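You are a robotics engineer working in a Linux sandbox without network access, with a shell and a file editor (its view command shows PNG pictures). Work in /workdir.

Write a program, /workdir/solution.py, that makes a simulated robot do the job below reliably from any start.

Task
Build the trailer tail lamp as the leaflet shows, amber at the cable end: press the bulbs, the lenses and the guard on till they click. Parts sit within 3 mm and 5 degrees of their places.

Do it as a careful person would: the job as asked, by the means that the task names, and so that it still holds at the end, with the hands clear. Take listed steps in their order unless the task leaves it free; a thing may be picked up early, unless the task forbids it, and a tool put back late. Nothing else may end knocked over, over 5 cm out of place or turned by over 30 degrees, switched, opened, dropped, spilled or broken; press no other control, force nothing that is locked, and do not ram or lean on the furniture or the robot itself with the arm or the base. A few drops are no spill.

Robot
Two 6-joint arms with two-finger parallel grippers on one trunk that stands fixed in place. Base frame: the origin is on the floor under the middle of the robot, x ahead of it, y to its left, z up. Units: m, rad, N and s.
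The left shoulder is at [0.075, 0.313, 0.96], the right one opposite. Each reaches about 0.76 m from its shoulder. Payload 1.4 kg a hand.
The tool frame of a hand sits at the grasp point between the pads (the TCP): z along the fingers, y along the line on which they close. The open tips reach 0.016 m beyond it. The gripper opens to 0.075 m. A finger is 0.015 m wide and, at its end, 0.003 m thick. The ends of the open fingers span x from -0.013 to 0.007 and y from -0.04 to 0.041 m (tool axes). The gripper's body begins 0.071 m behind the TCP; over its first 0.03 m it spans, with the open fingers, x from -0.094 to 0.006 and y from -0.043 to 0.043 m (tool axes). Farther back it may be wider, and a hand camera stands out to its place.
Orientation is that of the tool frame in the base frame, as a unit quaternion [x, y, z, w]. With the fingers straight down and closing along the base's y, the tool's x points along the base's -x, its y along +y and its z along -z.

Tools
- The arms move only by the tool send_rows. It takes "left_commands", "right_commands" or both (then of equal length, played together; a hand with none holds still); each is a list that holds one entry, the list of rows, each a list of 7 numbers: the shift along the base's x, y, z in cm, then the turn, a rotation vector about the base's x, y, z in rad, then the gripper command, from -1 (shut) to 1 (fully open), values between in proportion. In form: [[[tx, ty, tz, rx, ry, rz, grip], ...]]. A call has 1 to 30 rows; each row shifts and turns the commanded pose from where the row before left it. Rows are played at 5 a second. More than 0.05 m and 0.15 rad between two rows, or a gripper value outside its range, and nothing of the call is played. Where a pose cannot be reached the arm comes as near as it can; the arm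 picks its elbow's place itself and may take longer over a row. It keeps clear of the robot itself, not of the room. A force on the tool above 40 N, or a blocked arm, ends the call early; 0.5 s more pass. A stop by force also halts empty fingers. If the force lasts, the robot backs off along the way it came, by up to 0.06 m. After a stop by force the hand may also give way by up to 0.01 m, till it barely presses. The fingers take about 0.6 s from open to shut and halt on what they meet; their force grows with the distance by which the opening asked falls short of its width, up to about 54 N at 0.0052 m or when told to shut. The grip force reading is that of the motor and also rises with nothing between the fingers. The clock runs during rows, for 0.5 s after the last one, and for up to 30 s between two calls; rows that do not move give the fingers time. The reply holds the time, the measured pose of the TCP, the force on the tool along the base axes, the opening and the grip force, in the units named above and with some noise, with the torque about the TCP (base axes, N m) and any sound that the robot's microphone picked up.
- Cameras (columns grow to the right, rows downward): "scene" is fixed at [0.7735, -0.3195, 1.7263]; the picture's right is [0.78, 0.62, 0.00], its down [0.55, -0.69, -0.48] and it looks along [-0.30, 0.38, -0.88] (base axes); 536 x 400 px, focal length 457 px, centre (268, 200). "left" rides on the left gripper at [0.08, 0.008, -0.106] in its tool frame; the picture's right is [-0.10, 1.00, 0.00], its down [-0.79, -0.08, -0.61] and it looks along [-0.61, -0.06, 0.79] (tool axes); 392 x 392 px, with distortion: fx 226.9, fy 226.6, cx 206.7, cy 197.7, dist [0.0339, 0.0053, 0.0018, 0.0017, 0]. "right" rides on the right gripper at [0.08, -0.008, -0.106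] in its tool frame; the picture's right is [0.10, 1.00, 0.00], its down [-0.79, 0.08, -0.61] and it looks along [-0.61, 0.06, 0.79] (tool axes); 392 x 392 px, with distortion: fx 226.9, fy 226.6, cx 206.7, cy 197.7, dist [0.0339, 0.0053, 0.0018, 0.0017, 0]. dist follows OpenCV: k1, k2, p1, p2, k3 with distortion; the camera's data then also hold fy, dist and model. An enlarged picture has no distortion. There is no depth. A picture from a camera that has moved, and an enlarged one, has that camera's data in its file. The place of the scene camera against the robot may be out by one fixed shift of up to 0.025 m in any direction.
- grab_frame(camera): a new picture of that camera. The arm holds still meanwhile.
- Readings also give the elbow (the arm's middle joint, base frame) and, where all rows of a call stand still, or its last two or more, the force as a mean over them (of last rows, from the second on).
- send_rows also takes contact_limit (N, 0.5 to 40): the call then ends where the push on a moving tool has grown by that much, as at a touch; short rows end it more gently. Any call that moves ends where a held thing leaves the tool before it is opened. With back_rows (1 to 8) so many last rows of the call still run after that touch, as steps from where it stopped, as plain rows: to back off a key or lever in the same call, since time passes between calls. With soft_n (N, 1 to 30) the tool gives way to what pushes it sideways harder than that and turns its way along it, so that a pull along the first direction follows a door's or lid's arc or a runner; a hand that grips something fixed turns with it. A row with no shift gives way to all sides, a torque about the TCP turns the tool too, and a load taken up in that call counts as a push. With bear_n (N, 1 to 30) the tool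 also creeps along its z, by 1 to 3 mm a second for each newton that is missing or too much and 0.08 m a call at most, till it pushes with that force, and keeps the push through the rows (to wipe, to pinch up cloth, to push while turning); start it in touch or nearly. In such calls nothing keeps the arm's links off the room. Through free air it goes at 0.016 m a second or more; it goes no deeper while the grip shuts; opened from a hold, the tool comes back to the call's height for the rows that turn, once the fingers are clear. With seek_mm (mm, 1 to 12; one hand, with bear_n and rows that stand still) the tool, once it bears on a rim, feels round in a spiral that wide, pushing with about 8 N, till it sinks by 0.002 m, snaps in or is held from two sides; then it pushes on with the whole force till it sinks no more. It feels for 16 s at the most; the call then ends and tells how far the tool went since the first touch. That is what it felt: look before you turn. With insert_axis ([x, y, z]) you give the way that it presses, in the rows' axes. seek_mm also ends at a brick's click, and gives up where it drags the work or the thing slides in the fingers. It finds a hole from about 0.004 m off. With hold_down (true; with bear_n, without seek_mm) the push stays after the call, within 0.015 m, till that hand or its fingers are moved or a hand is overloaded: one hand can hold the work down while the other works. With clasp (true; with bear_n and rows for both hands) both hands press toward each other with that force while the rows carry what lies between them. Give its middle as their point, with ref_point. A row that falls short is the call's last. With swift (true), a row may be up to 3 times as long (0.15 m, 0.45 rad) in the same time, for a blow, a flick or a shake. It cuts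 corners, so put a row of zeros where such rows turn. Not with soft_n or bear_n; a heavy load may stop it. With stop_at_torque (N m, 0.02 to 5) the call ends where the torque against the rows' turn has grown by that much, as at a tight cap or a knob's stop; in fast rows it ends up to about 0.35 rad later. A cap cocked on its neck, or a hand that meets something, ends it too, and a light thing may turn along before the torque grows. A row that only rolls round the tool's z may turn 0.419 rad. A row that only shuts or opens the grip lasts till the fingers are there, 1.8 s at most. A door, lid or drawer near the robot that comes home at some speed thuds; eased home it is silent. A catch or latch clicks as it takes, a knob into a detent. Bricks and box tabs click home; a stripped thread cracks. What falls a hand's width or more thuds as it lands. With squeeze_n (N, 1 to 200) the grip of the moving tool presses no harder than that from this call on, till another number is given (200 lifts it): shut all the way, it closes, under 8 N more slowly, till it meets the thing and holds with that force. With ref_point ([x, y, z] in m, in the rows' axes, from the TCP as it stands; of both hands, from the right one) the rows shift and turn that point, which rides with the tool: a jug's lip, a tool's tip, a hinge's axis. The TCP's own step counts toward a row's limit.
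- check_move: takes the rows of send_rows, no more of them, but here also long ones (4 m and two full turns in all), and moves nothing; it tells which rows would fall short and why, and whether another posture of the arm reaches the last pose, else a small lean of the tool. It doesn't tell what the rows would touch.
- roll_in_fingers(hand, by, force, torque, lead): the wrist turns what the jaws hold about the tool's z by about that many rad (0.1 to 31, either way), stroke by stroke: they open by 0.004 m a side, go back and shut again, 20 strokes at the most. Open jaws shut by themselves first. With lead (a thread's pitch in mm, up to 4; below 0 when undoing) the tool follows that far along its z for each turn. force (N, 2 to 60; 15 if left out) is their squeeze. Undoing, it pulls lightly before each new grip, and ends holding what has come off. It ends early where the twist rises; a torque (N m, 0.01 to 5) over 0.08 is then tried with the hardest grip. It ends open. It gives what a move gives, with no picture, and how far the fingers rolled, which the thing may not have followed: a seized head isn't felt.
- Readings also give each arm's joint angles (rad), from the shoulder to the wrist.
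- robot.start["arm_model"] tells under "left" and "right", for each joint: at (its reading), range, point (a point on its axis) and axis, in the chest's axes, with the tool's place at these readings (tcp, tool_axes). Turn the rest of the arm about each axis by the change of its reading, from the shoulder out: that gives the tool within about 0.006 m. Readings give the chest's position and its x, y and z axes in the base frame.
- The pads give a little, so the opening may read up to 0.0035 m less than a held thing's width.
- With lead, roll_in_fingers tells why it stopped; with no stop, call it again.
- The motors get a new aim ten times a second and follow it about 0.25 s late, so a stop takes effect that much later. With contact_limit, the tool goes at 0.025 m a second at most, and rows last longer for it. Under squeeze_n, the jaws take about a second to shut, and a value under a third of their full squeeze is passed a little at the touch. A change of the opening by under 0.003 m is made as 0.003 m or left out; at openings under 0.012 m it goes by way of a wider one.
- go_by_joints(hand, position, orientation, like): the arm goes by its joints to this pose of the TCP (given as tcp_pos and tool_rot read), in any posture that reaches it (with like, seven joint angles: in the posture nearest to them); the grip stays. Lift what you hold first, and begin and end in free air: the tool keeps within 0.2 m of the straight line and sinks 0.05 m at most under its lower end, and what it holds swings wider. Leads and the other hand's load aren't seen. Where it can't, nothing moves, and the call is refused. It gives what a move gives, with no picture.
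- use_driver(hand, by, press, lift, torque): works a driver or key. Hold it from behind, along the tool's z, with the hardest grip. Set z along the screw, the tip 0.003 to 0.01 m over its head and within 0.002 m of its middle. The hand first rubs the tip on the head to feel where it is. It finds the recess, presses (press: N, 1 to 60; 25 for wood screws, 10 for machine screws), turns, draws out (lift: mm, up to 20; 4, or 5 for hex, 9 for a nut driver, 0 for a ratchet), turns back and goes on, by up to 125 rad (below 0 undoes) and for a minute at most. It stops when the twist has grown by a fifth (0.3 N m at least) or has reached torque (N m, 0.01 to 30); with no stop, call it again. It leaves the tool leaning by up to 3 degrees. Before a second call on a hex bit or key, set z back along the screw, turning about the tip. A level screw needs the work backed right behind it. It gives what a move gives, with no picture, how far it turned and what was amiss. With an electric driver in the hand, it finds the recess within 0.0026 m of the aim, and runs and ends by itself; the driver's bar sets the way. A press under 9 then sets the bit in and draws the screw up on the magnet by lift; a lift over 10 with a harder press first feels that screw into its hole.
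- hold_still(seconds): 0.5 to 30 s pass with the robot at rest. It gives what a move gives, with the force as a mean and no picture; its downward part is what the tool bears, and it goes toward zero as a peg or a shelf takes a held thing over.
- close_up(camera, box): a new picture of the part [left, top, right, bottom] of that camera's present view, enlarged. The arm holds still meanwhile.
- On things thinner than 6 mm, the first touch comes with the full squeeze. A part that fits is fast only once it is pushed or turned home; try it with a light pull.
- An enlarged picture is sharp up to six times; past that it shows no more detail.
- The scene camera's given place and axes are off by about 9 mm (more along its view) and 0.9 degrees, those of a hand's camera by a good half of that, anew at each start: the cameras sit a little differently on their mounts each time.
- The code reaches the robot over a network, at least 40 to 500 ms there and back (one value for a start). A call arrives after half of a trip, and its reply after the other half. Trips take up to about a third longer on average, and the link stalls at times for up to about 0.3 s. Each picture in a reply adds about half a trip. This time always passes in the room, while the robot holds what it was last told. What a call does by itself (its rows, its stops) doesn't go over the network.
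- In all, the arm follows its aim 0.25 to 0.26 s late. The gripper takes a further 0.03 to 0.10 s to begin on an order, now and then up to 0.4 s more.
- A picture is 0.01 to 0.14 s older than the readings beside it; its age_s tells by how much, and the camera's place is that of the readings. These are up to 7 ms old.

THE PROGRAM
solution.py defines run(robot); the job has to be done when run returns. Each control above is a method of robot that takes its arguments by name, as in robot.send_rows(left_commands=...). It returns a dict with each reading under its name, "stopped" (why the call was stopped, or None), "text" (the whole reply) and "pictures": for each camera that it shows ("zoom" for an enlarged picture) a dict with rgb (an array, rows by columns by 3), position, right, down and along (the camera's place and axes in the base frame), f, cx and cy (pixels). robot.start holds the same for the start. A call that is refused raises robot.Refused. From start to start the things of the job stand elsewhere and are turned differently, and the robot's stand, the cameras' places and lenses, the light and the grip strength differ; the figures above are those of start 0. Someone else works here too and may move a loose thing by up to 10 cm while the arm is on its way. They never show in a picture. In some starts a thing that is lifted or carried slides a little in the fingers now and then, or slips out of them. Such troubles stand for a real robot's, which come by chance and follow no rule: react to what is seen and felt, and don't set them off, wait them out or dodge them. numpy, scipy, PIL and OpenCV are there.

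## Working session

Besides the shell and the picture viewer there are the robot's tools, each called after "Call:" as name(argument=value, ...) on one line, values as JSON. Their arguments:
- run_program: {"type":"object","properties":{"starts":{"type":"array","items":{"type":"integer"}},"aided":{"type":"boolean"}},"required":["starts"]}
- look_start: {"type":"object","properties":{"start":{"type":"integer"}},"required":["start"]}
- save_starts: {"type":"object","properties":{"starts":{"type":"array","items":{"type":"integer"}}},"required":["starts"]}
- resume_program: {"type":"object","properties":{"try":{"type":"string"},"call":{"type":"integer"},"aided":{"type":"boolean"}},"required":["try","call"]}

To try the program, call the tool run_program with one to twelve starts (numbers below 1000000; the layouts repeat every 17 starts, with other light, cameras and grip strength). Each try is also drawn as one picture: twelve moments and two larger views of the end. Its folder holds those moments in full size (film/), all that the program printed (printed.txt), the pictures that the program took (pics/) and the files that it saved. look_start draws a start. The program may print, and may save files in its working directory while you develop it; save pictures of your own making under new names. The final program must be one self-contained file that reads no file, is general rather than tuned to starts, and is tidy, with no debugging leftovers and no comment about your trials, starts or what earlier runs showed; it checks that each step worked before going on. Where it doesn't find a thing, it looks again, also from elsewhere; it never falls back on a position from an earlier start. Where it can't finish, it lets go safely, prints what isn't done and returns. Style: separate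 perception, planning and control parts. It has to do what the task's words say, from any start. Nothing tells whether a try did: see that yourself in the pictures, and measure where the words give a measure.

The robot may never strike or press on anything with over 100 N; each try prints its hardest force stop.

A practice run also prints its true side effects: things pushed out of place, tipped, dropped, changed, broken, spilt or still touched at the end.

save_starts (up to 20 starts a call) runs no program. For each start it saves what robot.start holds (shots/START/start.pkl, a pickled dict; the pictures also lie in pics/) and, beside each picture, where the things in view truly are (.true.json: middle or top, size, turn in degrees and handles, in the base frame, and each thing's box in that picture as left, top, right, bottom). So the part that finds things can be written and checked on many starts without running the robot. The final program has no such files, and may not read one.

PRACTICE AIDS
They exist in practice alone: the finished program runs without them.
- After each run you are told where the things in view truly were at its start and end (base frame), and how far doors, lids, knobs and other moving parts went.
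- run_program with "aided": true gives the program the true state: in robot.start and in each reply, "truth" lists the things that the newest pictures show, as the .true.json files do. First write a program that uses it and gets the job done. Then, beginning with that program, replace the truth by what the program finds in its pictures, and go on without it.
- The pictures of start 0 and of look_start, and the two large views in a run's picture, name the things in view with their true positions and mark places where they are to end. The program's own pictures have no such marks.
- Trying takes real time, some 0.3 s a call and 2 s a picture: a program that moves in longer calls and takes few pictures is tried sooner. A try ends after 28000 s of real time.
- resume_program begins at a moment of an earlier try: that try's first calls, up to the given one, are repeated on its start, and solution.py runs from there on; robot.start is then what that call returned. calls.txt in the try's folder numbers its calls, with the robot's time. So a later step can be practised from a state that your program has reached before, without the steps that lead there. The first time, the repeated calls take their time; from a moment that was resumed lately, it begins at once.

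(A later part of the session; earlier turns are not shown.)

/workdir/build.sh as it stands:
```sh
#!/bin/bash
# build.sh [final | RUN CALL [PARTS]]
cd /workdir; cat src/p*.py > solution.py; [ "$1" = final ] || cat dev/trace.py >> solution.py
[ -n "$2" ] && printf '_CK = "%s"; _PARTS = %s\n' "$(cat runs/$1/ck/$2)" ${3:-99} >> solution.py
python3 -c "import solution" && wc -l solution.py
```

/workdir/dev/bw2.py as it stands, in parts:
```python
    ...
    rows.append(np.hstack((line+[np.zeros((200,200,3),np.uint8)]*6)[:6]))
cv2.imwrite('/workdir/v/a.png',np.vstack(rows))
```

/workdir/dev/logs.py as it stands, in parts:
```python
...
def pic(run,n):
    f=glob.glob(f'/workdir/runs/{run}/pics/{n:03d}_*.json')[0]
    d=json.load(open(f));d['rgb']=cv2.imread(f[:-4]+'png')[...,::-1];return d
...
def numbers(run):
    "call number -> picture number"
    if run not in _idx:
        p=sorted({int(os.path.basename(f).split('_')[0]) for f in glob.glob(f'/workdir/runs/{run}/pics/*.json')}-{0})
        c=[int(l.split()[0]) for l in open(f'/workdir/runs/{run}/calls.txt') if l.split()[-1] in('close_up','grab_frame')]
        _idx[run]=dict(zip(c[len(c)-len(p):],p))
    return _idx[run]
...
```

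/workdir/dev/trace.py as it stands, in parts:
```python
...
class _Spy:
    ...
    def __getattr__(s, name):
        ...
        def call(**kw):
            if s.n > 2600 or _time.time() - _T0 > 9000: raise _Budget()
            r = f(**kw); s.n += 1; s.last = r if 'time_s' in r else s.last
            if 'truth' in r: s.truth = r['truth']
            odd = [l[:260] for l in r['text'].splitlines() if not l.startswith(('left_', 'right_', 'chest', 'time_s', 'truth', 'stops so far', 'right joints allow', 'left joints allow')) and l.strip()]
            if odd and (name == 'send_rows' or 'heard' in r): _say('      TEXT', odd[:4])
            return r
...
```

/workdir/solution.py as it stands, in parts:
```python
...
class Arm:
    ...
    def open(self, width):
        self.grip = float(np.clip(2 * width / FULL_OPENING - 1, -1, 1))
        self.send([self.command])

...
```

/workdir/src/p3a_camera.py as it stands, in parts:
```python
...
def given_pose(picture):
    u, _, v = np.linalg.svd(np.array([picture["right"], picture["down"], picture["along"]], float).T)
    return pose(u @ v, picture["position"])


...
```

Call:
run_program(starts=[166,168,169,170,171,172,173,174,175,176])

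```text
start 166: the program ran to its end; ended at 5457 s after 1707 calls; force stops 0; side effects: none; picture: runs/068_start166/film.png
truly, at the start (base frame, m): tail lamp housing middle [0.502, -0.165, 0.757], turned -92.0 degrees; reflector middle [0.687, 0.081, 0.751], turned 10.0 degrees; reflector middle [0.508, 0.215, 0.751], turned -64.0 degrees; reflector middle [0.52, 0.074, 0.751], turned -139.0 degrees; reflector middle [0.608, 0.164, 0.751], turned 148.0 degrees; amber bulb middle [0.325, -0.207, 0.75], turned -107.0 degrees; amber lens middle [0.394, -0.53, 0.763], turned 136.0 degrees; clear bulb middle [0.402, -0.034, 0.75], turned 100.0 degrees; red lens middle [0.507, -0.557, 0.763], turned -176.0 degrees; clear bulb middle [0.414, -0.338, 0.75], turned 91.0 degrees; red lens middle [0.493, -0.419, 0.763], turned 110.0 degrees; clear bulb middle [0.365, -0.152, 0.765], turned -90.0 degrees; white lens middle [0.694, -0.442, 0.763], turned 26.0 degrees; stone guard middle [0.624, -0.117, 0.771], turned -95.0 degrees
truly, at the end (base frame, m): tail lamp housing middle [0.475, -0.173, 0.757], turned -103.0 degrees; reflector middle [0.448, -0.292, 0.769], turned -79.0 degrees; reflector middle [0.478, -0.159, 0.769], turned -163.0 degrees; reflector middle [0.492, -0.093, 0.769], turned -129.0 degrees; reflector middle [0.462, -0.226, 0.769], turned 45.0 degrees; amber bulb middle [0.493, -0.094, 0.778], turned -37.0 degrees; amber lens middle [0.394, -0.53, 0.763], turned 136.0 degrees; clear bulb middle [0.387, -0.4, 0.75], turned -5.0 degrees; red lens middle [0.507, -0.557, 0.763], turned -176.0 degrees; clear bulb middle [0.463, -0.226, 0.778], turned -103.0 degrees; red lens middle [0.493, -0.419, 0.763], turned 110.0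 degrees; white lens middle [0.694, -0.442, 0.763], turned 26.0 degrees; stone guard middle [0.624, -0.117, 0.771], turned -95.0 degrees
Setback: the bulb is not where it was
Setback: something is in the way of the right hand
Setback: something is in the way of the right hand
Setback: something is in the way of the right hand
Setback: the right hand does not come to rest where it should
Setback: the right hand does not come to rest where it should
Setback: something is in the way of the right hand
Setback: the bulb is hidden from this side
Setback: no bulb for this place can be taken
Setback: something is in the way of the right hand
Setback: something is in the way of the right hand
Setback: the bulb did not go into its seat
Setback: the bulb did not go into its seat
Setback: the right hand does not come to rest where it should
Setback: the right hand does not come to rest where it should
Setback: the bulb did not go into its seat
Setback: the right hand does not come to rest where it should
Setback: the right hand does not come to rest where it should
Setback: the bulb did not go into its seat
Setback: something is in the way of the right hand
Not done: clear bulb, clear bulb, amber lens, red lens, red lens, clear lens, guard

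start 168: the program ran to its end; ended at 1718 s after 753 calls; force stops 0; side effects: none; picture: runs/068_start168/film.png
truly, at the start (base frame, m): tail lamp housing middle [0.409, 0.071, 0.757], turned 144.0 degrees; reflector middle [0.418, 0.296, 0.751], turned 87.0 degrees; reflector middle [0.211, 0.278, 0.751], turned -11.0 degrees; reflector middle [0.274, 0.47, 0.751], turned -96.0 degrees; reflector middle [0.3, 0.337, 0.751], turned -78.0 degrees; amber bulb middle [0.353, -0.144, 0.75], turned -101.0 degrees; amber lens middle [0.644, -0.146, 0.763], turned 127.0 degrees; clear bulb middle [0.184, 0.066, 0.75], turned 146.0 degrees; red lens middle [0.691, -0.25, 0.763], turned -166.0 degrees; clear bulb middle [0.562, -0.12, 0.75], turned 170.0 degrees; red lens middle [0.529, -0.192, 0.763], turned 150.0 degrees; clear bulb middle [0.256, -0.052, 0.75], turned -113.0 degrees; white lens middle [0.712, -0.096, 0.763], turned -55.0 degrees; stone guard middle [0.537, 0.117, 0.771], turned -48.0 degrees; leaflet middle [0.694, 0.199, 0.873], turned -41.0 degrees
truly, at the end (base frame, m): tail lamp housing middle [0.41, 0.071, 0.757], turned 144.0 degrees; reflector middle [0.311, 0.142, 0.769], turned -131.0 degrees; amber lens middle [0.476, 0.022, 0.785], turned 169.0 degrees; clear bulb middle [0.311, 0.143, 0.778], turned 97.0 degrees; red lens middle [0.366, 0.103, 0.785], turned 149.0 degrees; red lens middle [0.421, 0.062, 0.785], turned 146.0 degrees; white lens middle [0.311, 0.143, 0.785], turned 44.0 degrees; stone guard middle [0.394, 0.083, 0.789], turned -36.0 degrees; carb cleaner can middle [0.255, 0.834, 0.838], turned -36.0 degrees; solenoid plunger middle [-0.202, 0.852, 0.77], turned -45.0 degrees
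Setback: the bulb did not go into its seat
Setback: the fingers missed the bulb
Setback: the lens did not go into its seat
Setback: the lens did not go into its seat
Setback: the guard is not where it was
The lamp is built.

start 169: the program ran to its end; ended at 1645 s after 714 calls; force stops 0; side effects: none; picture: runs/068_start169/film.png
truly, at the start (base frame, m): tail lamp housing middle [0.386, 0.069, 0.757], turned -48.0 degrees; reflector middle [0.196, 0.088, 0.751], turned -40.0 degrees; reflector middle [0.49, 0.25, 0.751], turned -157.0 degrees; reflector middle [0.208, 0.351, 0.751], turned -148.0 degrees; reflector middle [0.269, 0.288, 0.751], turned -35.0 degrees; amber bulb middle [0.302, -0.078, 0.75], turned -117.0 degrees; amber lens middle [0.635, -0.248, 0.763], turned -119.0 degrees; clear bulb middle [0.246, 0.016, 0.75], turned 117.0 degrees; red lens middle [0.738, -0.206, 0.763], turned -2.0 degrees; clear bulb middle [0.497, -0.143, 0.75], turned -138.0 degrees; red lens middle [0.593, -0.086, 0.763], turned 85.0 degrees; clear bulb middle [0.273, -0.038, 0.75], turned -95.0 degrees; white lens middle [0.693, -0.036, 0.763], turned 77.0 degrees; stone guard middle [0.489, 0.117, 0.771], turned -50.0 degrees; leaflet middle [0.655, 0.313, 0.873], turned -40.0 degrees
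truly, at the end (base frame, m): tail lamp housing middle [0.386, 0.069, 0.757], turned -48.0 degrees; reflector middle [0.468, -0.021, 0.769], turned 28.0 degrees; amber lens middle [0.331, 0.13, 0.785], turned -77.0 degrees; clear bulb middle [0.468, -0.021, 0.778], turned 176.0 degrees; red lens middle [0.422, 0.029, 0.785], turned 70.0 degrees; red lens middle [0.376, 0.08, 0.785], turned 46.0 degrees; white lens middle [0.468, -0.021, 0.785], turned 138.0 degrees; stone guard middle [0.399, 0.054, 0.789], turned -48.0 degrees; end cover middle [-0.226, 0.7, 0.755], turned -45.0 degrees; carb cleaner can middle [0.255, 0.834, 0.838], turned -36.0 degrees; solenoid plunger middle [-0.202, 0.852, 0.77], turned -45.0 degrees
The lamp is built.

start 170: the program ran to its end; ended at 1673 s after 774 calls; force stops 0; side effects: none; picture: runs/068_start170/film.png
truly, at the start (base frame, m): tail lamp housing middle [0.447, 0.146, 0.757], turned -47.0 degrees; reflector middle [0.525, 0.489, 0.751], turned -58.0 degrees; reflector middle [0.284, 0.591, 0.751], turned 8.0 degrees; reflector middle [0.408, 0.361, 0.751], turned 56.0 degrees; reflector middle [0.35, 0.416, 0.751], turned 67.0 degrees; amber bulb middle [0.365, 0.027, 0.75], turned 163.0 degrees; amber lens middle [0.645, -0.171, 0.763], turned -83.0 degrees; clear bulb middle [0.271, 0.19, 0.75], turned -65.0 degrees; red lens middle [0.739, -0.074, 0.763], turned 46.0 degrees; clear bulb middle [0.389, -0.02, 0.75], turned -113.0 degrees; red lens middle [0.65, -0.053, 0.763], turned -137.0 degrees; clear bulb middle [0.303, 0.08, 0.75], turned 131.0 degrees; white lens middle [0.682, 0.059, 0.763], turned -64.0 degrees; stone guard middle [0.542, 0.213, 0.771], turned 143.0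 degrees
truly, at the end (base frame, m): tail lamp housing middle [0.447, 0.146, 0.757], turned -47.0 degrees; reflector middle [0.531, 0.058, 0.769], turned -68.0 degrees; amber lens middle [0.391, 0.205, 0.785], turned -61.0 degrees; clear bulb middle [0.531, 0.057, 0.778], turned 150.0 degrees; red lens middle [0.484, 0.107, 0.785], turned 110.0 degrees; red lens middle [0.438, 0.156, 0.785], turned -168.0 degrees; white lens middle [0.531, 0.057, 0.785], turned -100.0 degrees; stone guard middle [0.461, 0.131, 0.789], turned 133.0 degrees; end cover middle [-0.191, 0.806, 0.755], turned -45.0 degrees
Setback: the lens did not go into its seat
Setback: the right arm does not reach that far
The lamp is built.

start 171: the program ran to its end; ended at 1619 s after 745 calls; force stops 0; side effects: none; picture: runs/068_start171/film.png
truly, at the start (base frame, m): tail lamp housing middle [0.38, -0.26, 0.757], turned -90.0 degrees; reflector middle [0.611, -0.034, 0.751], turned -84.0 degrees; reflector middle [0.495, 0.183, 0.751], turned 17.0 degrees; reflector middle [0.385, 0.023, 0.751], turned -139.0 degrees; reflector middle [0.546, 0.043, 0.751], turned -126.0 degrees; amber bulb middle [0.221, -0.308, 0.75], turned 55.0 degrees; amber lens middle [0.269, -0.526, 0.763], turned 44.0 degrees; clear bulb middle [0.292, -0.164, 0.75], turned -170.0 degrees; red lens middle [0.394, -0.639, 0.763], turned 19.0 degrees; clear bulb middle [0.252, -0.443, 0.75], turned -70.0 degrees; red lens middle [0.405, -0.537, 0.763], turned 84.0 degrees; clear bulb middle [0.199, -0.215, 0.75], turned 89.0 degrees; white lens middle [0.533, -0.516, 0.763], turned -148.0 degrees; stone guard middle [0.501, -0.304, 0.771], turned 94.0 degrees; end cover middle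 [0.385, 0.655, 0.755], turned -90.0 degrees
truly, at the end (base frame, m): tail lamp housing middle [0.38, -0.26, 0.757], turned -90.0 degrees; reflector middle [0.38, -0.381, 0.769], turned -93.0 degrees; amber bulb middle [0.38, -0.178, 0.778], turned 138.0 degrees; amber lens middle [0.38, -0.178, 0.785], turned -51.0 degrees; clear bulb middle [0.38, -0.382, 0.778], turned 132.0 degrees; red lens middle [0.38, -0.314, 0.785], turned 82.0 degrees; clear bulb middle [0.38, -0.246, 0.778], turned 99.0 degrees; red lens middle [0.38, -0.246, 0.785], turned -16.0 degrees; clear bulb middle [0.38, -0.314, 0.778], turned 135.0 degrees; white lens middle [0.38, -0.382, 0.785], turned 142.0 degrees; stone guard middle [0.38, -0.28, 0.789], turned 90.0 degrees
The lamp is built.

start 172: the program ran to its end; ended at 1784 s after 780 calls; force stops 0; side effects: none; picture: runs/068_start172/film.png
truly, at the start (base frame, m): tail lamp housing middle [0.462, 0.031, 0.757], turned -39.0 degrees; reflector middle [0.498, 0.252, 0.751], turned -170.0 degrees; reflector middle [0.27, 0.227, 0.751], turned 33.0 degrees; reflector middle [0.403, 0.344, 0.751], turned 153.0 degrees; reflector middle [0.205, 0.407, 0.751], turned 121.0 degrees; amber bulb middle [0.346, -0.14, 0.75], turned -71.0 degrees; amber lens middle [0.665, -0.34, 0.763], turned 102.0 degrees; clear bulb middle [0.244, -0.031, 0.75], turned -76.0 degrees; red lens middle [0.792, -0.136, 0.763], turned 136.0 degrees; clear bulb middle [0.512, -0.184, 0.75], turned 163.0 degrees; red lens middle [0.639, -0.14, 0.763], turned -73.0 degrees; clear bulb middle [0.405, -0.033, 0.75], turned 37.0 degrees; white lens middle [0.701, 0.052, 0.763], turned -4.0 degrees; stone guard middle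 [0.545, 0.098, 0.771], turned -45.0 degrees
truly, at the end (base frame, m): tail lamp housing middle [0.463, 0.031, 0.757], turned -39.0 degrees; reflector middle [0.557, -0.047, 0.769], turned 126.0 degrees; amber lens middle [0.399, 0.083, 0.785], turned -161.0 degrees; red lens middle [0.505, -0.003, 0.785], turned -149.0 degrees; red lens middle [0.452, 0.04, 0.785], turned 22.0 degrees; clear bulb middle [0.557, -0.046, 0.778], turned 129.0 degrees; white lens middle [0.557, -0.046, 0.785], turned 41.0 degrees; stone guard middle [0.478, 0.018, 0.789], turned -39.0 degrees; end cover middle [-0.191, 0.665, 0.755], turned -45.0 degrees; field yoke middle [-0.258, 0.753, 0.774], turned -45.0 degrees; carb cleaner can middle [0.29, 0.799, 0.838], turned -36.0 degrees; brake cleaner can middle [0.21, 0.896, 0.838], turned -50.0 degrees
Setback: the bulb did not go into its seat
The lamp is built.

start 173: the program ran to its end; ended at 1567 s after 707 calls; force stops 0; side effects: none; picture: runs/068_start173/film.png
truly, at the start (base frame, m): tail lamp housing middle [0.436, -0.334, 0.757], turned -89.0 degrees; reflector middle [0.422, -0.063, 0.751], turned 160.0 degrees; reflector middle [0.636, -0.256, 0.751], turned 91.0 degrees; reflector middle [0.638, -0.048, 0.751], turned -80.0 degrees; reflector middle [0.59, -0.139, 0.751], turned 6.0 degrees; amber bulb middle [0.275, -0.327, 0.75], turned -18.0 degrees; amber lens middle [0.306, -0.578, 0.763], turned -20.0 degrees; clear bulb middle [0.3, -0.134, 0.75], turned 143.0 degrees; red lens middle [0.619, -0.704, 0.763], turned 175.0 degrees; clear bulb middle [0.344, -0.517, 0.75], turned -44.0 degrees; red lens middle [0.466, -0.602, 0.763], turned -74.0 degrees; clear bulb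 middle [0.261, -0.264, 0.75], turned 89.0 degrees; white lens middle [0.606, -0.597, 0.763], turned 7.0 degrees; stone guard middle [0.54, -0.386, 0.771], turned -88.0 degrees
truly, at the end (base frame, m): tail lamp housing middle [0.437, -0.334, 0.757], turned -89.0 degrees; reflector middle [0.438, -0.456, 0.769], turned 24.0 degrees; reflector middle [0.436, -0.321, 0.769], turned -106.0 degrees; amber bulb middle [0.435, -0.252, 0.778], turned 105.0 degrees; amber lens middle [0.435, -0.252, 0.785], turned -134.0 degrees; red lens middle [0.438, -0.388, 0.785], turned -110.0 degrees; clear bulb middle [0.439, -0.456, 0.778], turned 20.0 degrees; red lens middle [0.437, -0.32, 0.785], turned 132.0 degrees; white lens middle [0.439, -0.456, 0.785], turned 110.0 degrees; stone guard middle [0.437, -0.354, 0.789], turned -89.0 degrees
Setback: the bulb is not where it was
The lamp is built.

start 174: the program ran to its end; ended at 1539 s after 672 calls; force stops 0; side effects: none; picture: runs/068_start174/film.png
truly, at the start (base frame, m): tail lamp housing middle [0.384, -0.282, 0.757], turned -84.0 degrees; reflector middle [0.501, 0.16, 0.751], turned -48.0 degrees; reflector middle [0.374, -0.057, 0.751], turned 100.0 degrees; reflector middle [0.473, 0.04, 0.751], turned -111.0 degrees; reflector middle [0.556, 0.077, 0.751], turned 80.0 degrees; amber bulb middle [0.205, -0.314, 0.75], turned 155.0 degrees; amber lens middle [0.318, -0.56, 0.763], turned 180.0 degrees; clear bulb middle [0.237, -0.07, 0.75], turned 108.0 degrees; red lens middle [0.486, -0.565, 0.763], turned 94.0 degrees; clear bulb middle [0.238, -0.43, 0.75], turned -65.0 degrees; red lens middle [0.524, -0.399, 0.763], turned -71.0 degrees; clear bulb middle [0.206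, -0.263, 0.75], turned 114.0 degrees; white lens middle [0.621, -0.473, 0.763], turned 154.0 degrees; stone guard middle [0.516, -0.194, 0.771], turned -80.0 degrees; end cover middle [0.385, 0.655, 0.755], turned -90.0 degrees
truly, at the end (base frame, m): tail lamp housing middle [0.384, -0.282, 0.757], turned -84.0 degrees; reflector middle [0.396, -0.403, 0.769], turned -148.0 degrees; amber bulb middle [0.376, -0.201, 0.778], turned 76.0 degrees; amber lens middle [0.376, -0.201, 0.785], turned -154.0 degrees; red lens middle [0.39, -0.336, 0.785], turned 163.0 degrees; clear bulb middle [0.39, -0.336, 0.778], turned 114.0 degrees; red lens middle [0.383, -0.268, 0.785], turned -37.0 degrees; clear bulb middle [0.397, -0.404, 0.778], turned 115.0 degrees; white lens middle [0.397, -0.404, 0.785], turned -130.0 degrees; stone guard middle [0.386, -0.302, 0.789], turned -84.0 degrees
Setback: the bulb did not go into its seat
The lamp is built.

start 175: the program ran to its end; ended at 1516 s after 743 calls; force stops 0; side effects: none; picture: runs/068_start175/film.png
truly, at the start (base frame, m): tail lamp housing middle [0.43, -0.26, 0.757], turned -90.0 degrees; reflector middle [0.455, 0.118, 0.751], turned 71.0 degrees; reflector middle [0.475, -0.011, 0.751], turned 131.0 degrees; reflector middle [0.573, 0.06, 0.751], turned 157.0 degrees; reflector middle [0.305, -0.074, 0.751], turned 159.0 degrees; amber bulb middle [0.363, -0.326, 0.751], turned -26.0 degrees; amber lens middle [0.369, -0.629, 0.763], turned 131.0 degrees; clear bulb middle [0.365, -0.188, 0.75], turned -16.0 degrees; red lens middle [0.507, -0.501, 0.763], turned -47.0 degrees; clear bulb middle [0.317, -0.458, 0.75], turned -63.0 degrees; red lens middle [0.404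, -0.514, 0.763], turned -94.0 degrees; clear bulb middle [0.261, -0.242, 0.75], turned -143.0 degrees; white lens middle [0.628, -0.526, 0.763], turned 118.0 degrees; stone guard middle [0.577, -0.206, 0.771], turned -112.0 degrees
truly, at the end (base frame, m): tail lamp housing middle [0.431, -0.26, 0.757], turned -90.0 degrees; reflector middle [0.43, -0.314, 0.769], turned -63.0 degrees; reflector middle [0.43, -0.246, 0.769], turned -32.0 degrees; reflector middle [0.43, -0.381, 0.769], turned 39.0 degrees; reflector middle [0.43, -0.178, 0.769], turned 28.0 degrees; amber bulb middle [0.431, -0.178, 0.778], turned 71.0 degrees; amber lens middle [0.431, -0.178, 0.785], turned 28.0 degrees; clear bulb middle [0.43, -0.382, 0.778], turned 106.0 degrees; red lens middle [0.431, -0.314, 0.785], turned 141.0 degrees; clear bulb middle [0.431, -0.314, 0.778], turned 99.0 degrees; red lens middle [0.431, -0.246, 0.785], turned -60.0 degrees; clear bulb middle [0.431, -0.246, 0.778], turned 101.0 degrees; white lens middle [0.43, -0.382, 0.785], turned 73.0 degrees; stone guard middle [0.431, -0.28, 0.789], turned -90.0 degrees
The lamp is built.

start 176: the program ran to its end; ended at 1667 s after 744 calls; force stops 0; side effects: none; picture: runs/068_start176/film.png
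truly, at the start (base frame, m): tail lamp housing middle [0.453, -0.281, 0.757], turned -90.0 degrees; reflector middle [0.542, 0.063, 0.751], turned 173.0 degrees; reflector middle [0.379, 0.114, 0.751], turned -119.0 degrees; reflector middle [0.461, 0.085, 0.751], turned 173.0 degrees; reflector middle [0.292, -0.023, 0.751], turned 10.0 degrees; amber bulb middle [0.315, -0.308, 0.765], turned -90.0 degrees; amber lens middle [0.346, -0.608, 0.763], turned 41.0 degrees; clear bulb middle [0.351, -0.243, 0.75], turned -152.0 degrees; red lens middle [0.573, -0.681, 0.763], turned -171.0 degrees; clear bulb middle [0.312, -0.46, 0.75], turned 174.0 degrees; red lens middle [0.462, -0.624, 0.763], turned 35.0 degrees; clear bulb middle [0.315, -0.252, 0.765], turned -90.0 degrees; white lens middle [0.593, -0.513, 0.763], turned 131.0 degrees; stone guard middle [0.581, -0.282, 0.771], turned 105.0 degrees
truly, at the end (base frame, m): tail lamp housing middle [0.454, -0.281, 0.757], turned -90.0 degrees; reflector middle [0.452, -0.402, 0.769], turned 50.0 degrees; amber bulb middle [0.454, -0.199, 0.778], turned -129.0 degrees; amber lens middle [0.454, -0.199, 0.785], turned -71.0 degrees; clear bulb middle [0.453, -0.403, 0.778], turned -44.0 degrees; red lens middle [0.453, -0.335, 0.785], turned 166.0 degrees; clear bulb middle [0.453, -0.335, 0.778], turned 107.0 degrees; red lens middle [0.454, -0.267, 0.785], turned 88.0 degrees; clear bulb middle [0.454, -0.267, 0.778], turned -108.0 degrees; white lens middle [0.453, -0.403, 0.785], turned 174.0 degrees; stone guard middle [0.454, -0.301, 0.789], turned 90.0 degrees
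Setback: the right arm was stopped: stopped in row 5 (right hand): the held thing left the tool; the commanded pose is now the measured one
Setback: the bulb is not where it was
Setback: the right arm was stopped: stopped in row 8 (right hand): the held thing left the tool; the commanded pose is now the measured one
Setback: the lens is not where it was
The lamp is built.
```

View /workdir/runs/068_start166/film.png

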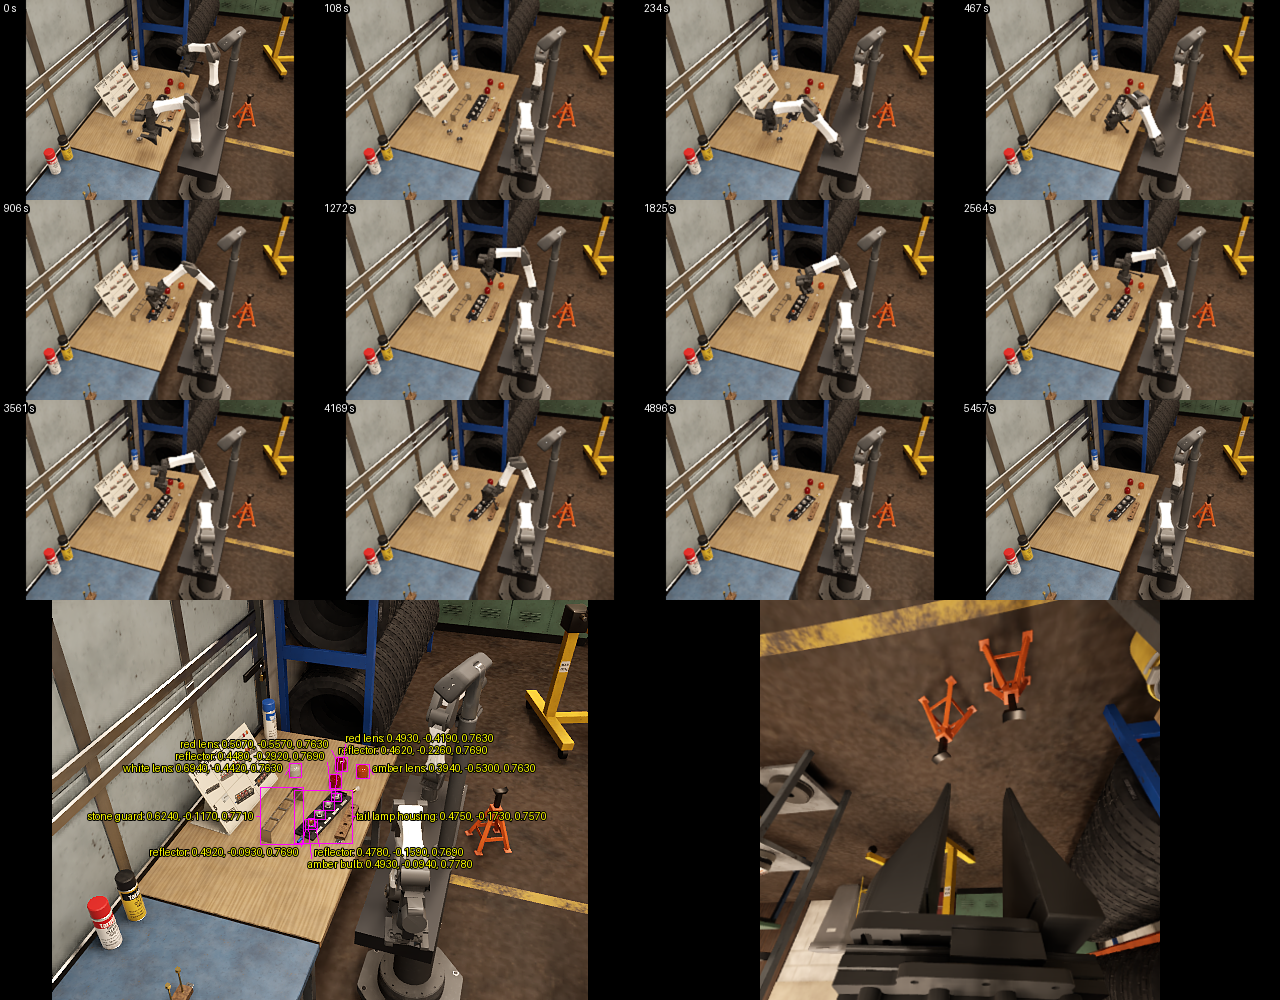

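```bash
cd /workdir && cmp solution.py runs/068_start166/solution.py && echo same; cp solution.py /tmp/solution_068.py; ls runs/068_start166/film; cd dev; export OMP_NUM_THREADS=1; python - <<'E'
from logs import *
run='068_start166';N=numbers(run)
C={int(l.split()[0]):(float(l.split()[1]),l.split()[-1]) for l in open(f'/workdir/runs/{run}/calls.txt')}
print(' '.join(f"{c}:{C[c][0]:.0f}{'G' if C[c][1]=='grab_frame' else ''}" for c in N if C[c][1]=='grab_frame' and C[c][0]>500))
E
```

```text
same
00_0s.png
01_108s.png
02_234s.png
03_467s.png
04_906s.png
05_1272s.png
06_1825s.png
07_2564s.png
08_3561s.png
09_4169s.png
10_4896s.png
11_5457s.png
232:534G 244:558G 282:654G 302:697G 329:747G 358:815G 372:846G 398:894G 426:953G 439:978G 474:1059G 495:1100G 520:1145G 671:1678G 684:1729G 818:2226G 830:2272G 844:2311G 852:2328G 866:2367G 874:2383G 1077:3198G 1090:3247G 1201:3642G 1213:3685G 1327:4114G 1339:4143G 1347:4158G 1363:4200G 1378:4243G 1393:4289G 1410:4336G 1424:4376G 1434:4399G 1448:4439G 1689:5402G
```

```bash
cd /workdir/dev; export OMP_NUM_THREADS=1; cat > strip.py <<'E'
"strip.py run from to [cols] : single pictures of an untraced run"
from logs import *
run=sys.argv[1];a,b=map(int,sys.argv[2:4]);N=numbers(run);cols=int(sys.argv[4]) if len(sys.argv)>4 else 7
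C={int(l.split()[0]):(float(l.split()[1]),l.split()[-1]) for l in open(f'/workdir/runs/{run}/calls.txt')}
ims=[]
for c in N:
    if not a<=c<=b: continue
    lo=c
    while lo-1 in N: lo-=1
    hi=c
    while hi+1 in N: hi+=1
    p=pic(run,N[c])
    if hi-lo>=3 or p['position'][2]>1.3: continue
    im=cv2.resize(p['rgb'][...,::-1].copy(),(260,260),interpolation=cv2.INTER_AREA);cv2.putText(im,'%d %ds'%(c,C[c][0]),(4,18),0,.6,(0,255,255),2);ims.append(im)
ims+=[ims[0]*0]*(-len(ims)%cols);print(len(ims))
cv2.imwrite('/workdir/v/a.png',np.vstack([np.hstack(ims[i:i+cols]) for i in range(0,len(ims),cols)]))
E
python strip.py 068_start166 350 560
```

```text
35
```

View /workdir/v/a.png

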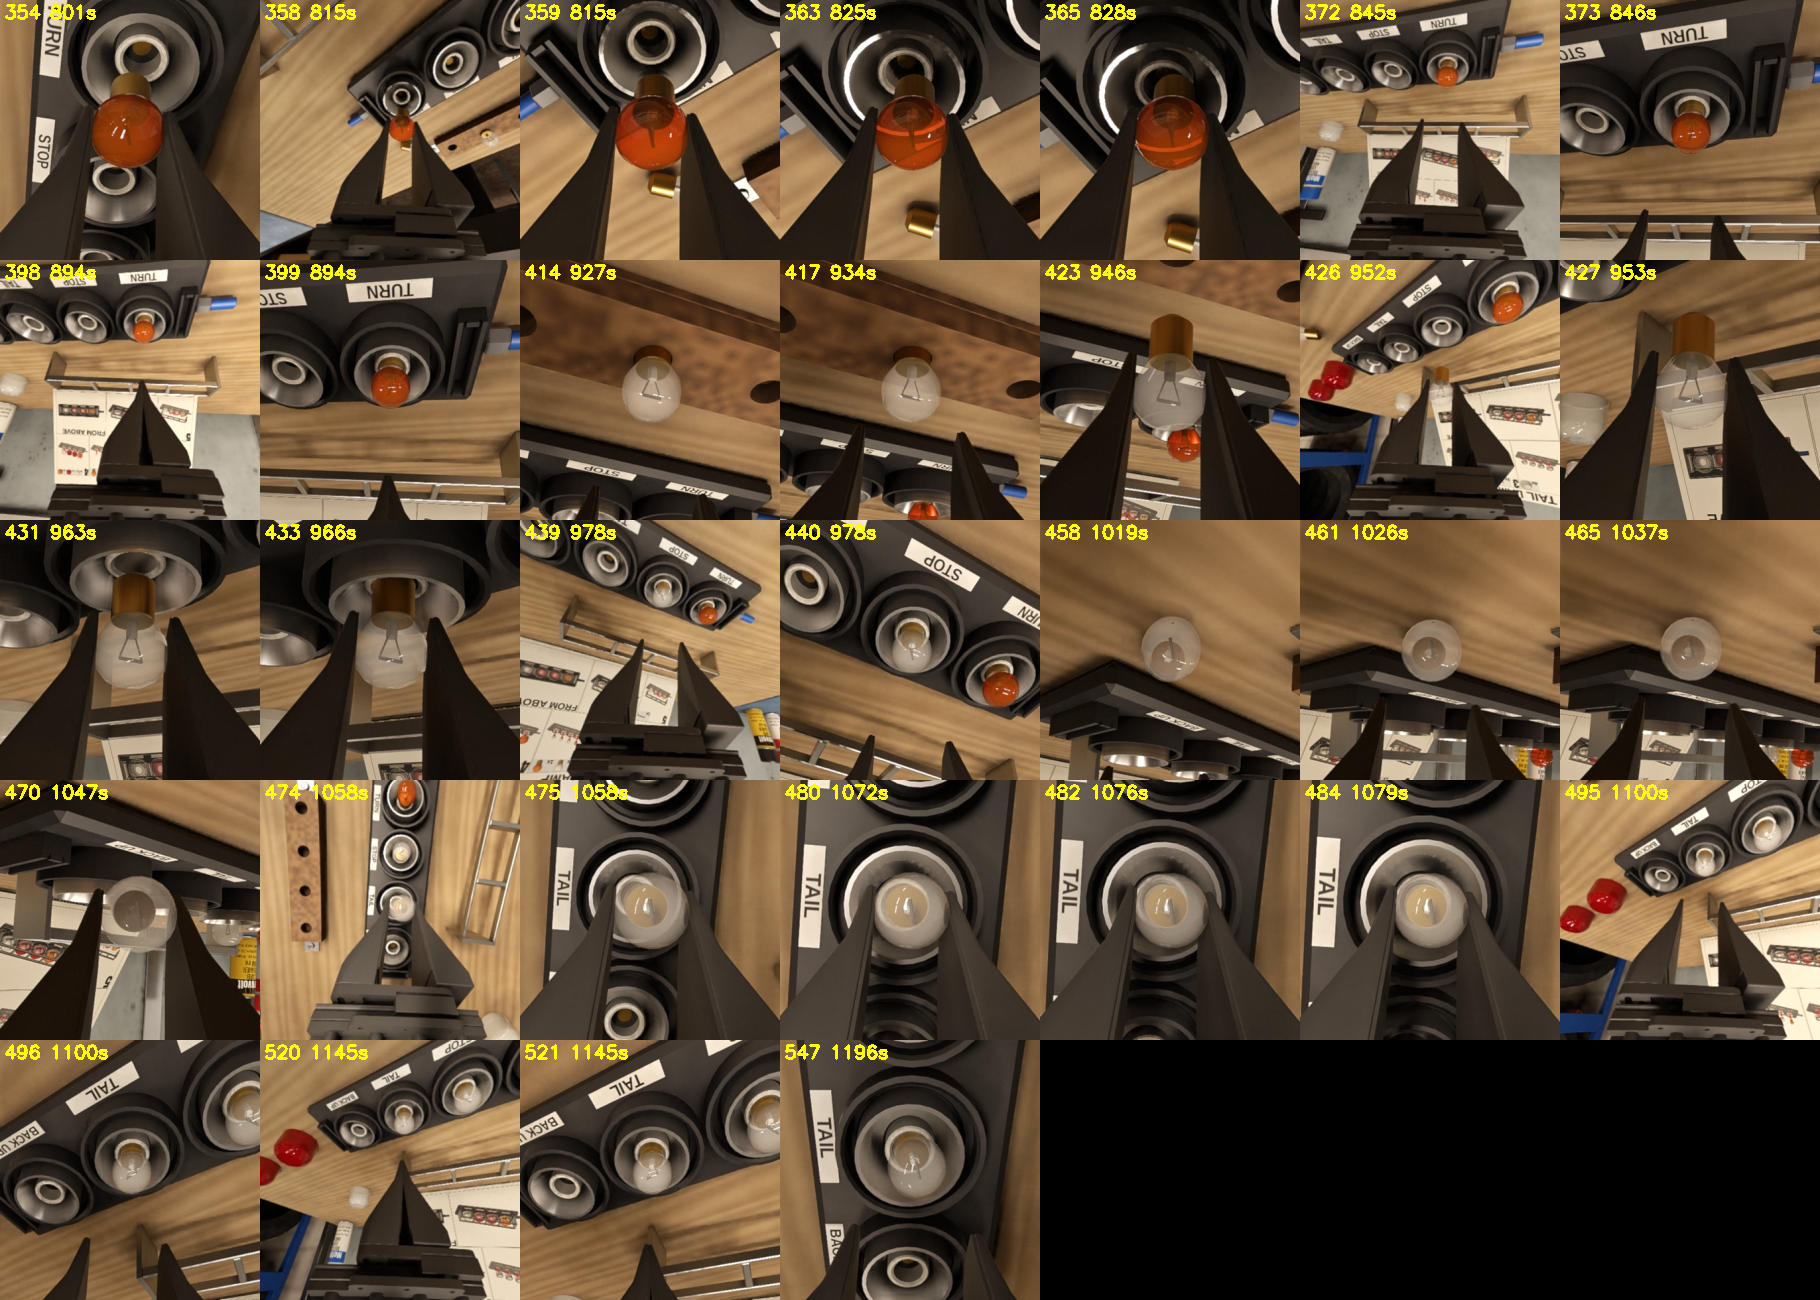

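```bash
cd /workdir && ./build.sh && sed -i 's/s.n > 2600/s.n > 640/' solution.py && grep -c "s.n > 640" solution.py
```

```text
2862 solution.py
1
```

Call:
run_program(starts=[166])

```text
start 166: the program ran to its end; ended at 1425 s after 641 calls; force stops 0; side effects: tl lens2 is still touched; picture: runs/069_start166/film.png
truly, at the start (base frame, m): tail lamp housing middle [0.502, -0.165, 0.757], turned -92.0 degrees; reflector middle [0.687, 0.081, 0.751], turned 10.0 degrees; reflector middle [0.508, 0.215, 0.751], turned -64.0 degrees; reflector middle [0.52, 0.074, 0.751], turned -139.0 degrees; reflector middle [0.608, 0.164, 0.751], turned 148.0 degrees; amber bulb middle [0.325, -0.207, 0.75], turned -107.0 degrees; amber lens middle [0.394, -0.53, 0.763], turned 136.0 degrees; clear bulb middle [0.402, -0.034, 0.75], turned 100.0 degrees; red lens middle [0.507, -0.557, 0.763], turned -176.0 degrees; clear bulb middle [0.414, -0.338, 0.75], turned 91.0 degrees; red lens middle [0.493, -0.419, 0.763], turned 110.0 degrees; clear bulb middle [0.365, -0.152, 0.765], turned -90.0 degrees; white lens middle [0.694, -0.442, 0.763], turned 26.0 degrees; stone guard middle [0.624, -0.117, 0.771], turned -95.0 degrees
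truly, at the end (base frame, m): tail lamp housing middle [0.503, -0.165, 0.757], turned -92.0 degrees; reflector middle [0.499, -0.286, 0.769], turned -50.0 degrees; reflector middle [0.503, -0.151, 0.769], turned -22.0 degrees; reflector middle [0.501, -0.219, 0.769], turned 122.0 degrees; amber lens middle [0.506, -0.083, 0.785], turned -126.0 degrees; clear bulb middle [0.501, -0.219, 0.778], turned -73.0 degrees; red lens middle [0.507, -0.557, 0.763], turned -176.0 degrees; clear bulb middle [0.499, -0.287, 0.778], turned -106.0 degrees; red lens middle [0.504, -0.15, 0.786], turned 146.0 degrees; white lens middle [0.694, -0.442, 0.763], turned 26.0 degrees; stone guard middle [0.624, -0.117, 0.771], turned -95.0 degrees; leaflet middle [0.867, -0.177, 0.873], turned -96.0 degrees
Setback: the fingers missed the reflector
Setback: the fingers missed the reflector
Setback: the fingers missed the reflector
Setback: the fingers missed the reflector
BUDGET
```

```bash
cd /workdir && ./build.sh final; grep -E "=== FIT|PRESS|push|heard|model|SETBACK" runs/069_start166/trace.txt | cut -c1-330; grep -B1 "fingers missed" runs/069_start166/trace.txt | cut -c1-200; cd dev; export OMP_NUM_THREADS=1; python strip.py 068_start166 540 880
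```

```text
2737 solution.py
  40   model 11 11 [  0.   2.   5. -82.   3.  27.   4.   2.   2. -28.  11.   4.  -4.  -6.  12.  -4.  -6.  -0.  -0.  -3.  -0.]
  73   model 11 11 [  0.   9.   1.  16.   7.  33.   5.   1.   6.  -6.  14.   3.  12. -16.   6.  -4.  -1.   1.   2.  -8.  -5.]
  94 === FIT reflector  -0.102 t=229
 127 === FIT reflector  -0.034 t=303
 139 !!! SETBACK the fingers missed the reflector
 147 !!! SETBACK the fingers missed the reflector
 187 === FIT reflector  0.034 t=442
 196 !!! SETBACK the fingers missed the reflector
 223 === FIT reflector  0.102 t=515
 230 !!! SETBACK the fingers missed the reflector
 289 === FIT bulb amber -0.102 t=667
 345  PRESS right cost 0.5 tilt 29 az -11 at [494. -68. 786.] w 0
 368     push 1.8,0.7,1.8(-1,1,7) 0.9,0.1,0.9(-1,-0,10) 1.3,-0.1,0.6(2,2,12) 1.3,-0.5,-0.4(-5,-1,14) -0.2,0.4,-1.2(-2,-3,16) -0.5,-0.4,-1.7(-2,-1,19) -2.2,0.0,-2.9(-1,-0,22) -1.9,-0.4,-3.1(-2,-1,24) -2.3,-1.9,-5.1(-3,-1,24) -3.4,-1.1,-8.6(-4,-2,26) -3.1,-0.9,-8.6(-4,-2,28) -2.7,-1.5,-8.6(-4,-2,31) -2.9,-1.1,-8.8(-8,-4,34) -2.9,-
 369  PRESS right cost 0.5 tilt 29 az -11 at [494. -67. 786.] w 0
 384       TEXT ['heard: snap']
 385     push 2.1,0.8,0.2(-2,-1,5) 1.5,0.8,0.1(-0,0,8) 3.0,1.2,-0.6(2,2,11) 2.0,1.1,-1.3(2,1,14) 1.7,-0.1,-1.9(-1,-1,15) 1.2,-0.5,-1.9(0,0,19) 3.9,1.2,0.8(-6,-3,3)
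 386 === FIT bulb clear -0.034 t=875
 415  PRESS right cost 0.3 tilt 18 az 18 at [ 493. -136.  786.] w 0
 438     push 0.3,-0.1,1.3(-2,1,6) -0.1,0.4,1.1(-3,-2,7) -0.2,-0.1,0.9(0,1,11) 0.5,-0.7,0.2(2,1,14) -0.1,0.3,0.2(-1,1,16) 1.3,0.2,-0.5(-0,-0,17) 1.0,0.1,-1.1(0,0,21) 0.5,0.1,-1.5(-2,-0,24) -1.4,-0.6,-3.0(-1,-0,25) -2.8,-1.2,-6.8(-1,-0,28) -3.4,0.0,-7.6(-3,-1,28) -3.0,-0.8,-7.9(-2,-2,30) -2.9,-1.2,-8.0(-3,-0,33) -2.9,-1.0,-8.2(-6
 439  PRESS right cost 0.3 tilt 18 az 18 at [ 492. -135.  786.] w 0
 454       TEXT ['heard: snap']
 455     push 1.7,0.5,0.1(1,2,6) 1.0,0.4,-0.4(4,1,9) 0.6,-0.1,-0.5(1,0,11) -0.9,-0.2,-0.8(2,1,14) -1.4,-0.8,-1.1(-0,0,17) -1.5,-0.9,-1.2(-2,-0,18) 0.8,-0.3,0.3(-5,-1,4)
 456 === FIT bulb clear 0.034 t=1013
 490  PRESS right cost 0.3 tilt 18 az -36 at [ 490. -203.  786.] w 0
 504       TEXT ['heard: snap']
 505     push 0.8,0.7,1.4(2,2,8) 0.4,0.4,1.3(2,2,10) 0.0,0.1,1.1(-1,1,12) 0.5,-0.2,0.8(0,2,13) 0.3,0.1,-0.2(-0,1,15) 1.4,2.2,0.6(-1,0,5)
 506 === FIT bulb clear 0.102 t=1121
 535  PRESS right cost 0.3 tilt 8 az -76 at [ 489. -271.  786.] w 0
 549       TEXT ['heard: snap']
 550     push 1.1,-0.3,1.3(-1,1,8) 0.9,0.1,1.1(-2,0,9) 0.9,0.7,1.0(1,0,12) -0.2,-0.2,0.0(3,-0,15) 1.1,1.0,0.8(0,0,5)
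 551 === FIT lens amber -0.102 t=1221
 581  PRESS right cost 0.5 tilt 29 az -6 at [494. -66. 762.] w 0
 597       TEXT ['heard: snap']
 598     push 0.9,-0.1,1.1(-3,-2,5) 0.3,0.0,0.9(-5,-2,9) -0.2,0.4,0.6(0,-1,12) -0.5,0.3,0.4(-2,-1,13) 0.4,0.1,-0.6(-5,-3,16) -1.4,-0.1,-1.5(-3,-1,20) 0.9,-0.1,0.2(-5,-2,4)
 599 === FIT lens red -0.034 t=1331
 631  PRESS right cost 0.4 tilt 18 az 18 at [ 492. -135.  762.] w 0
 139     miss v 3.4/-2.4 3.4/-2.4
 139 !!! SETBACK the fingers missed the reflector
--
 147     miss v 5.1/-5.9(-6,3,3N) 5.1/-5.9(-6,3,3N)
 147 !!! SETBACK the fingers missed the reflector
--
 196     miss v 2.9/1.3 4.4/-3.5 4.4/-3.5
 196 !!! SETBACK the fingers missed the reflector
--
 230     miss v 3.9/-3.3(-6,2,2N) 3.9/-3.3(-6,2,2N)
 230 !!! SETBACK the fingers missed the reflector
28
```

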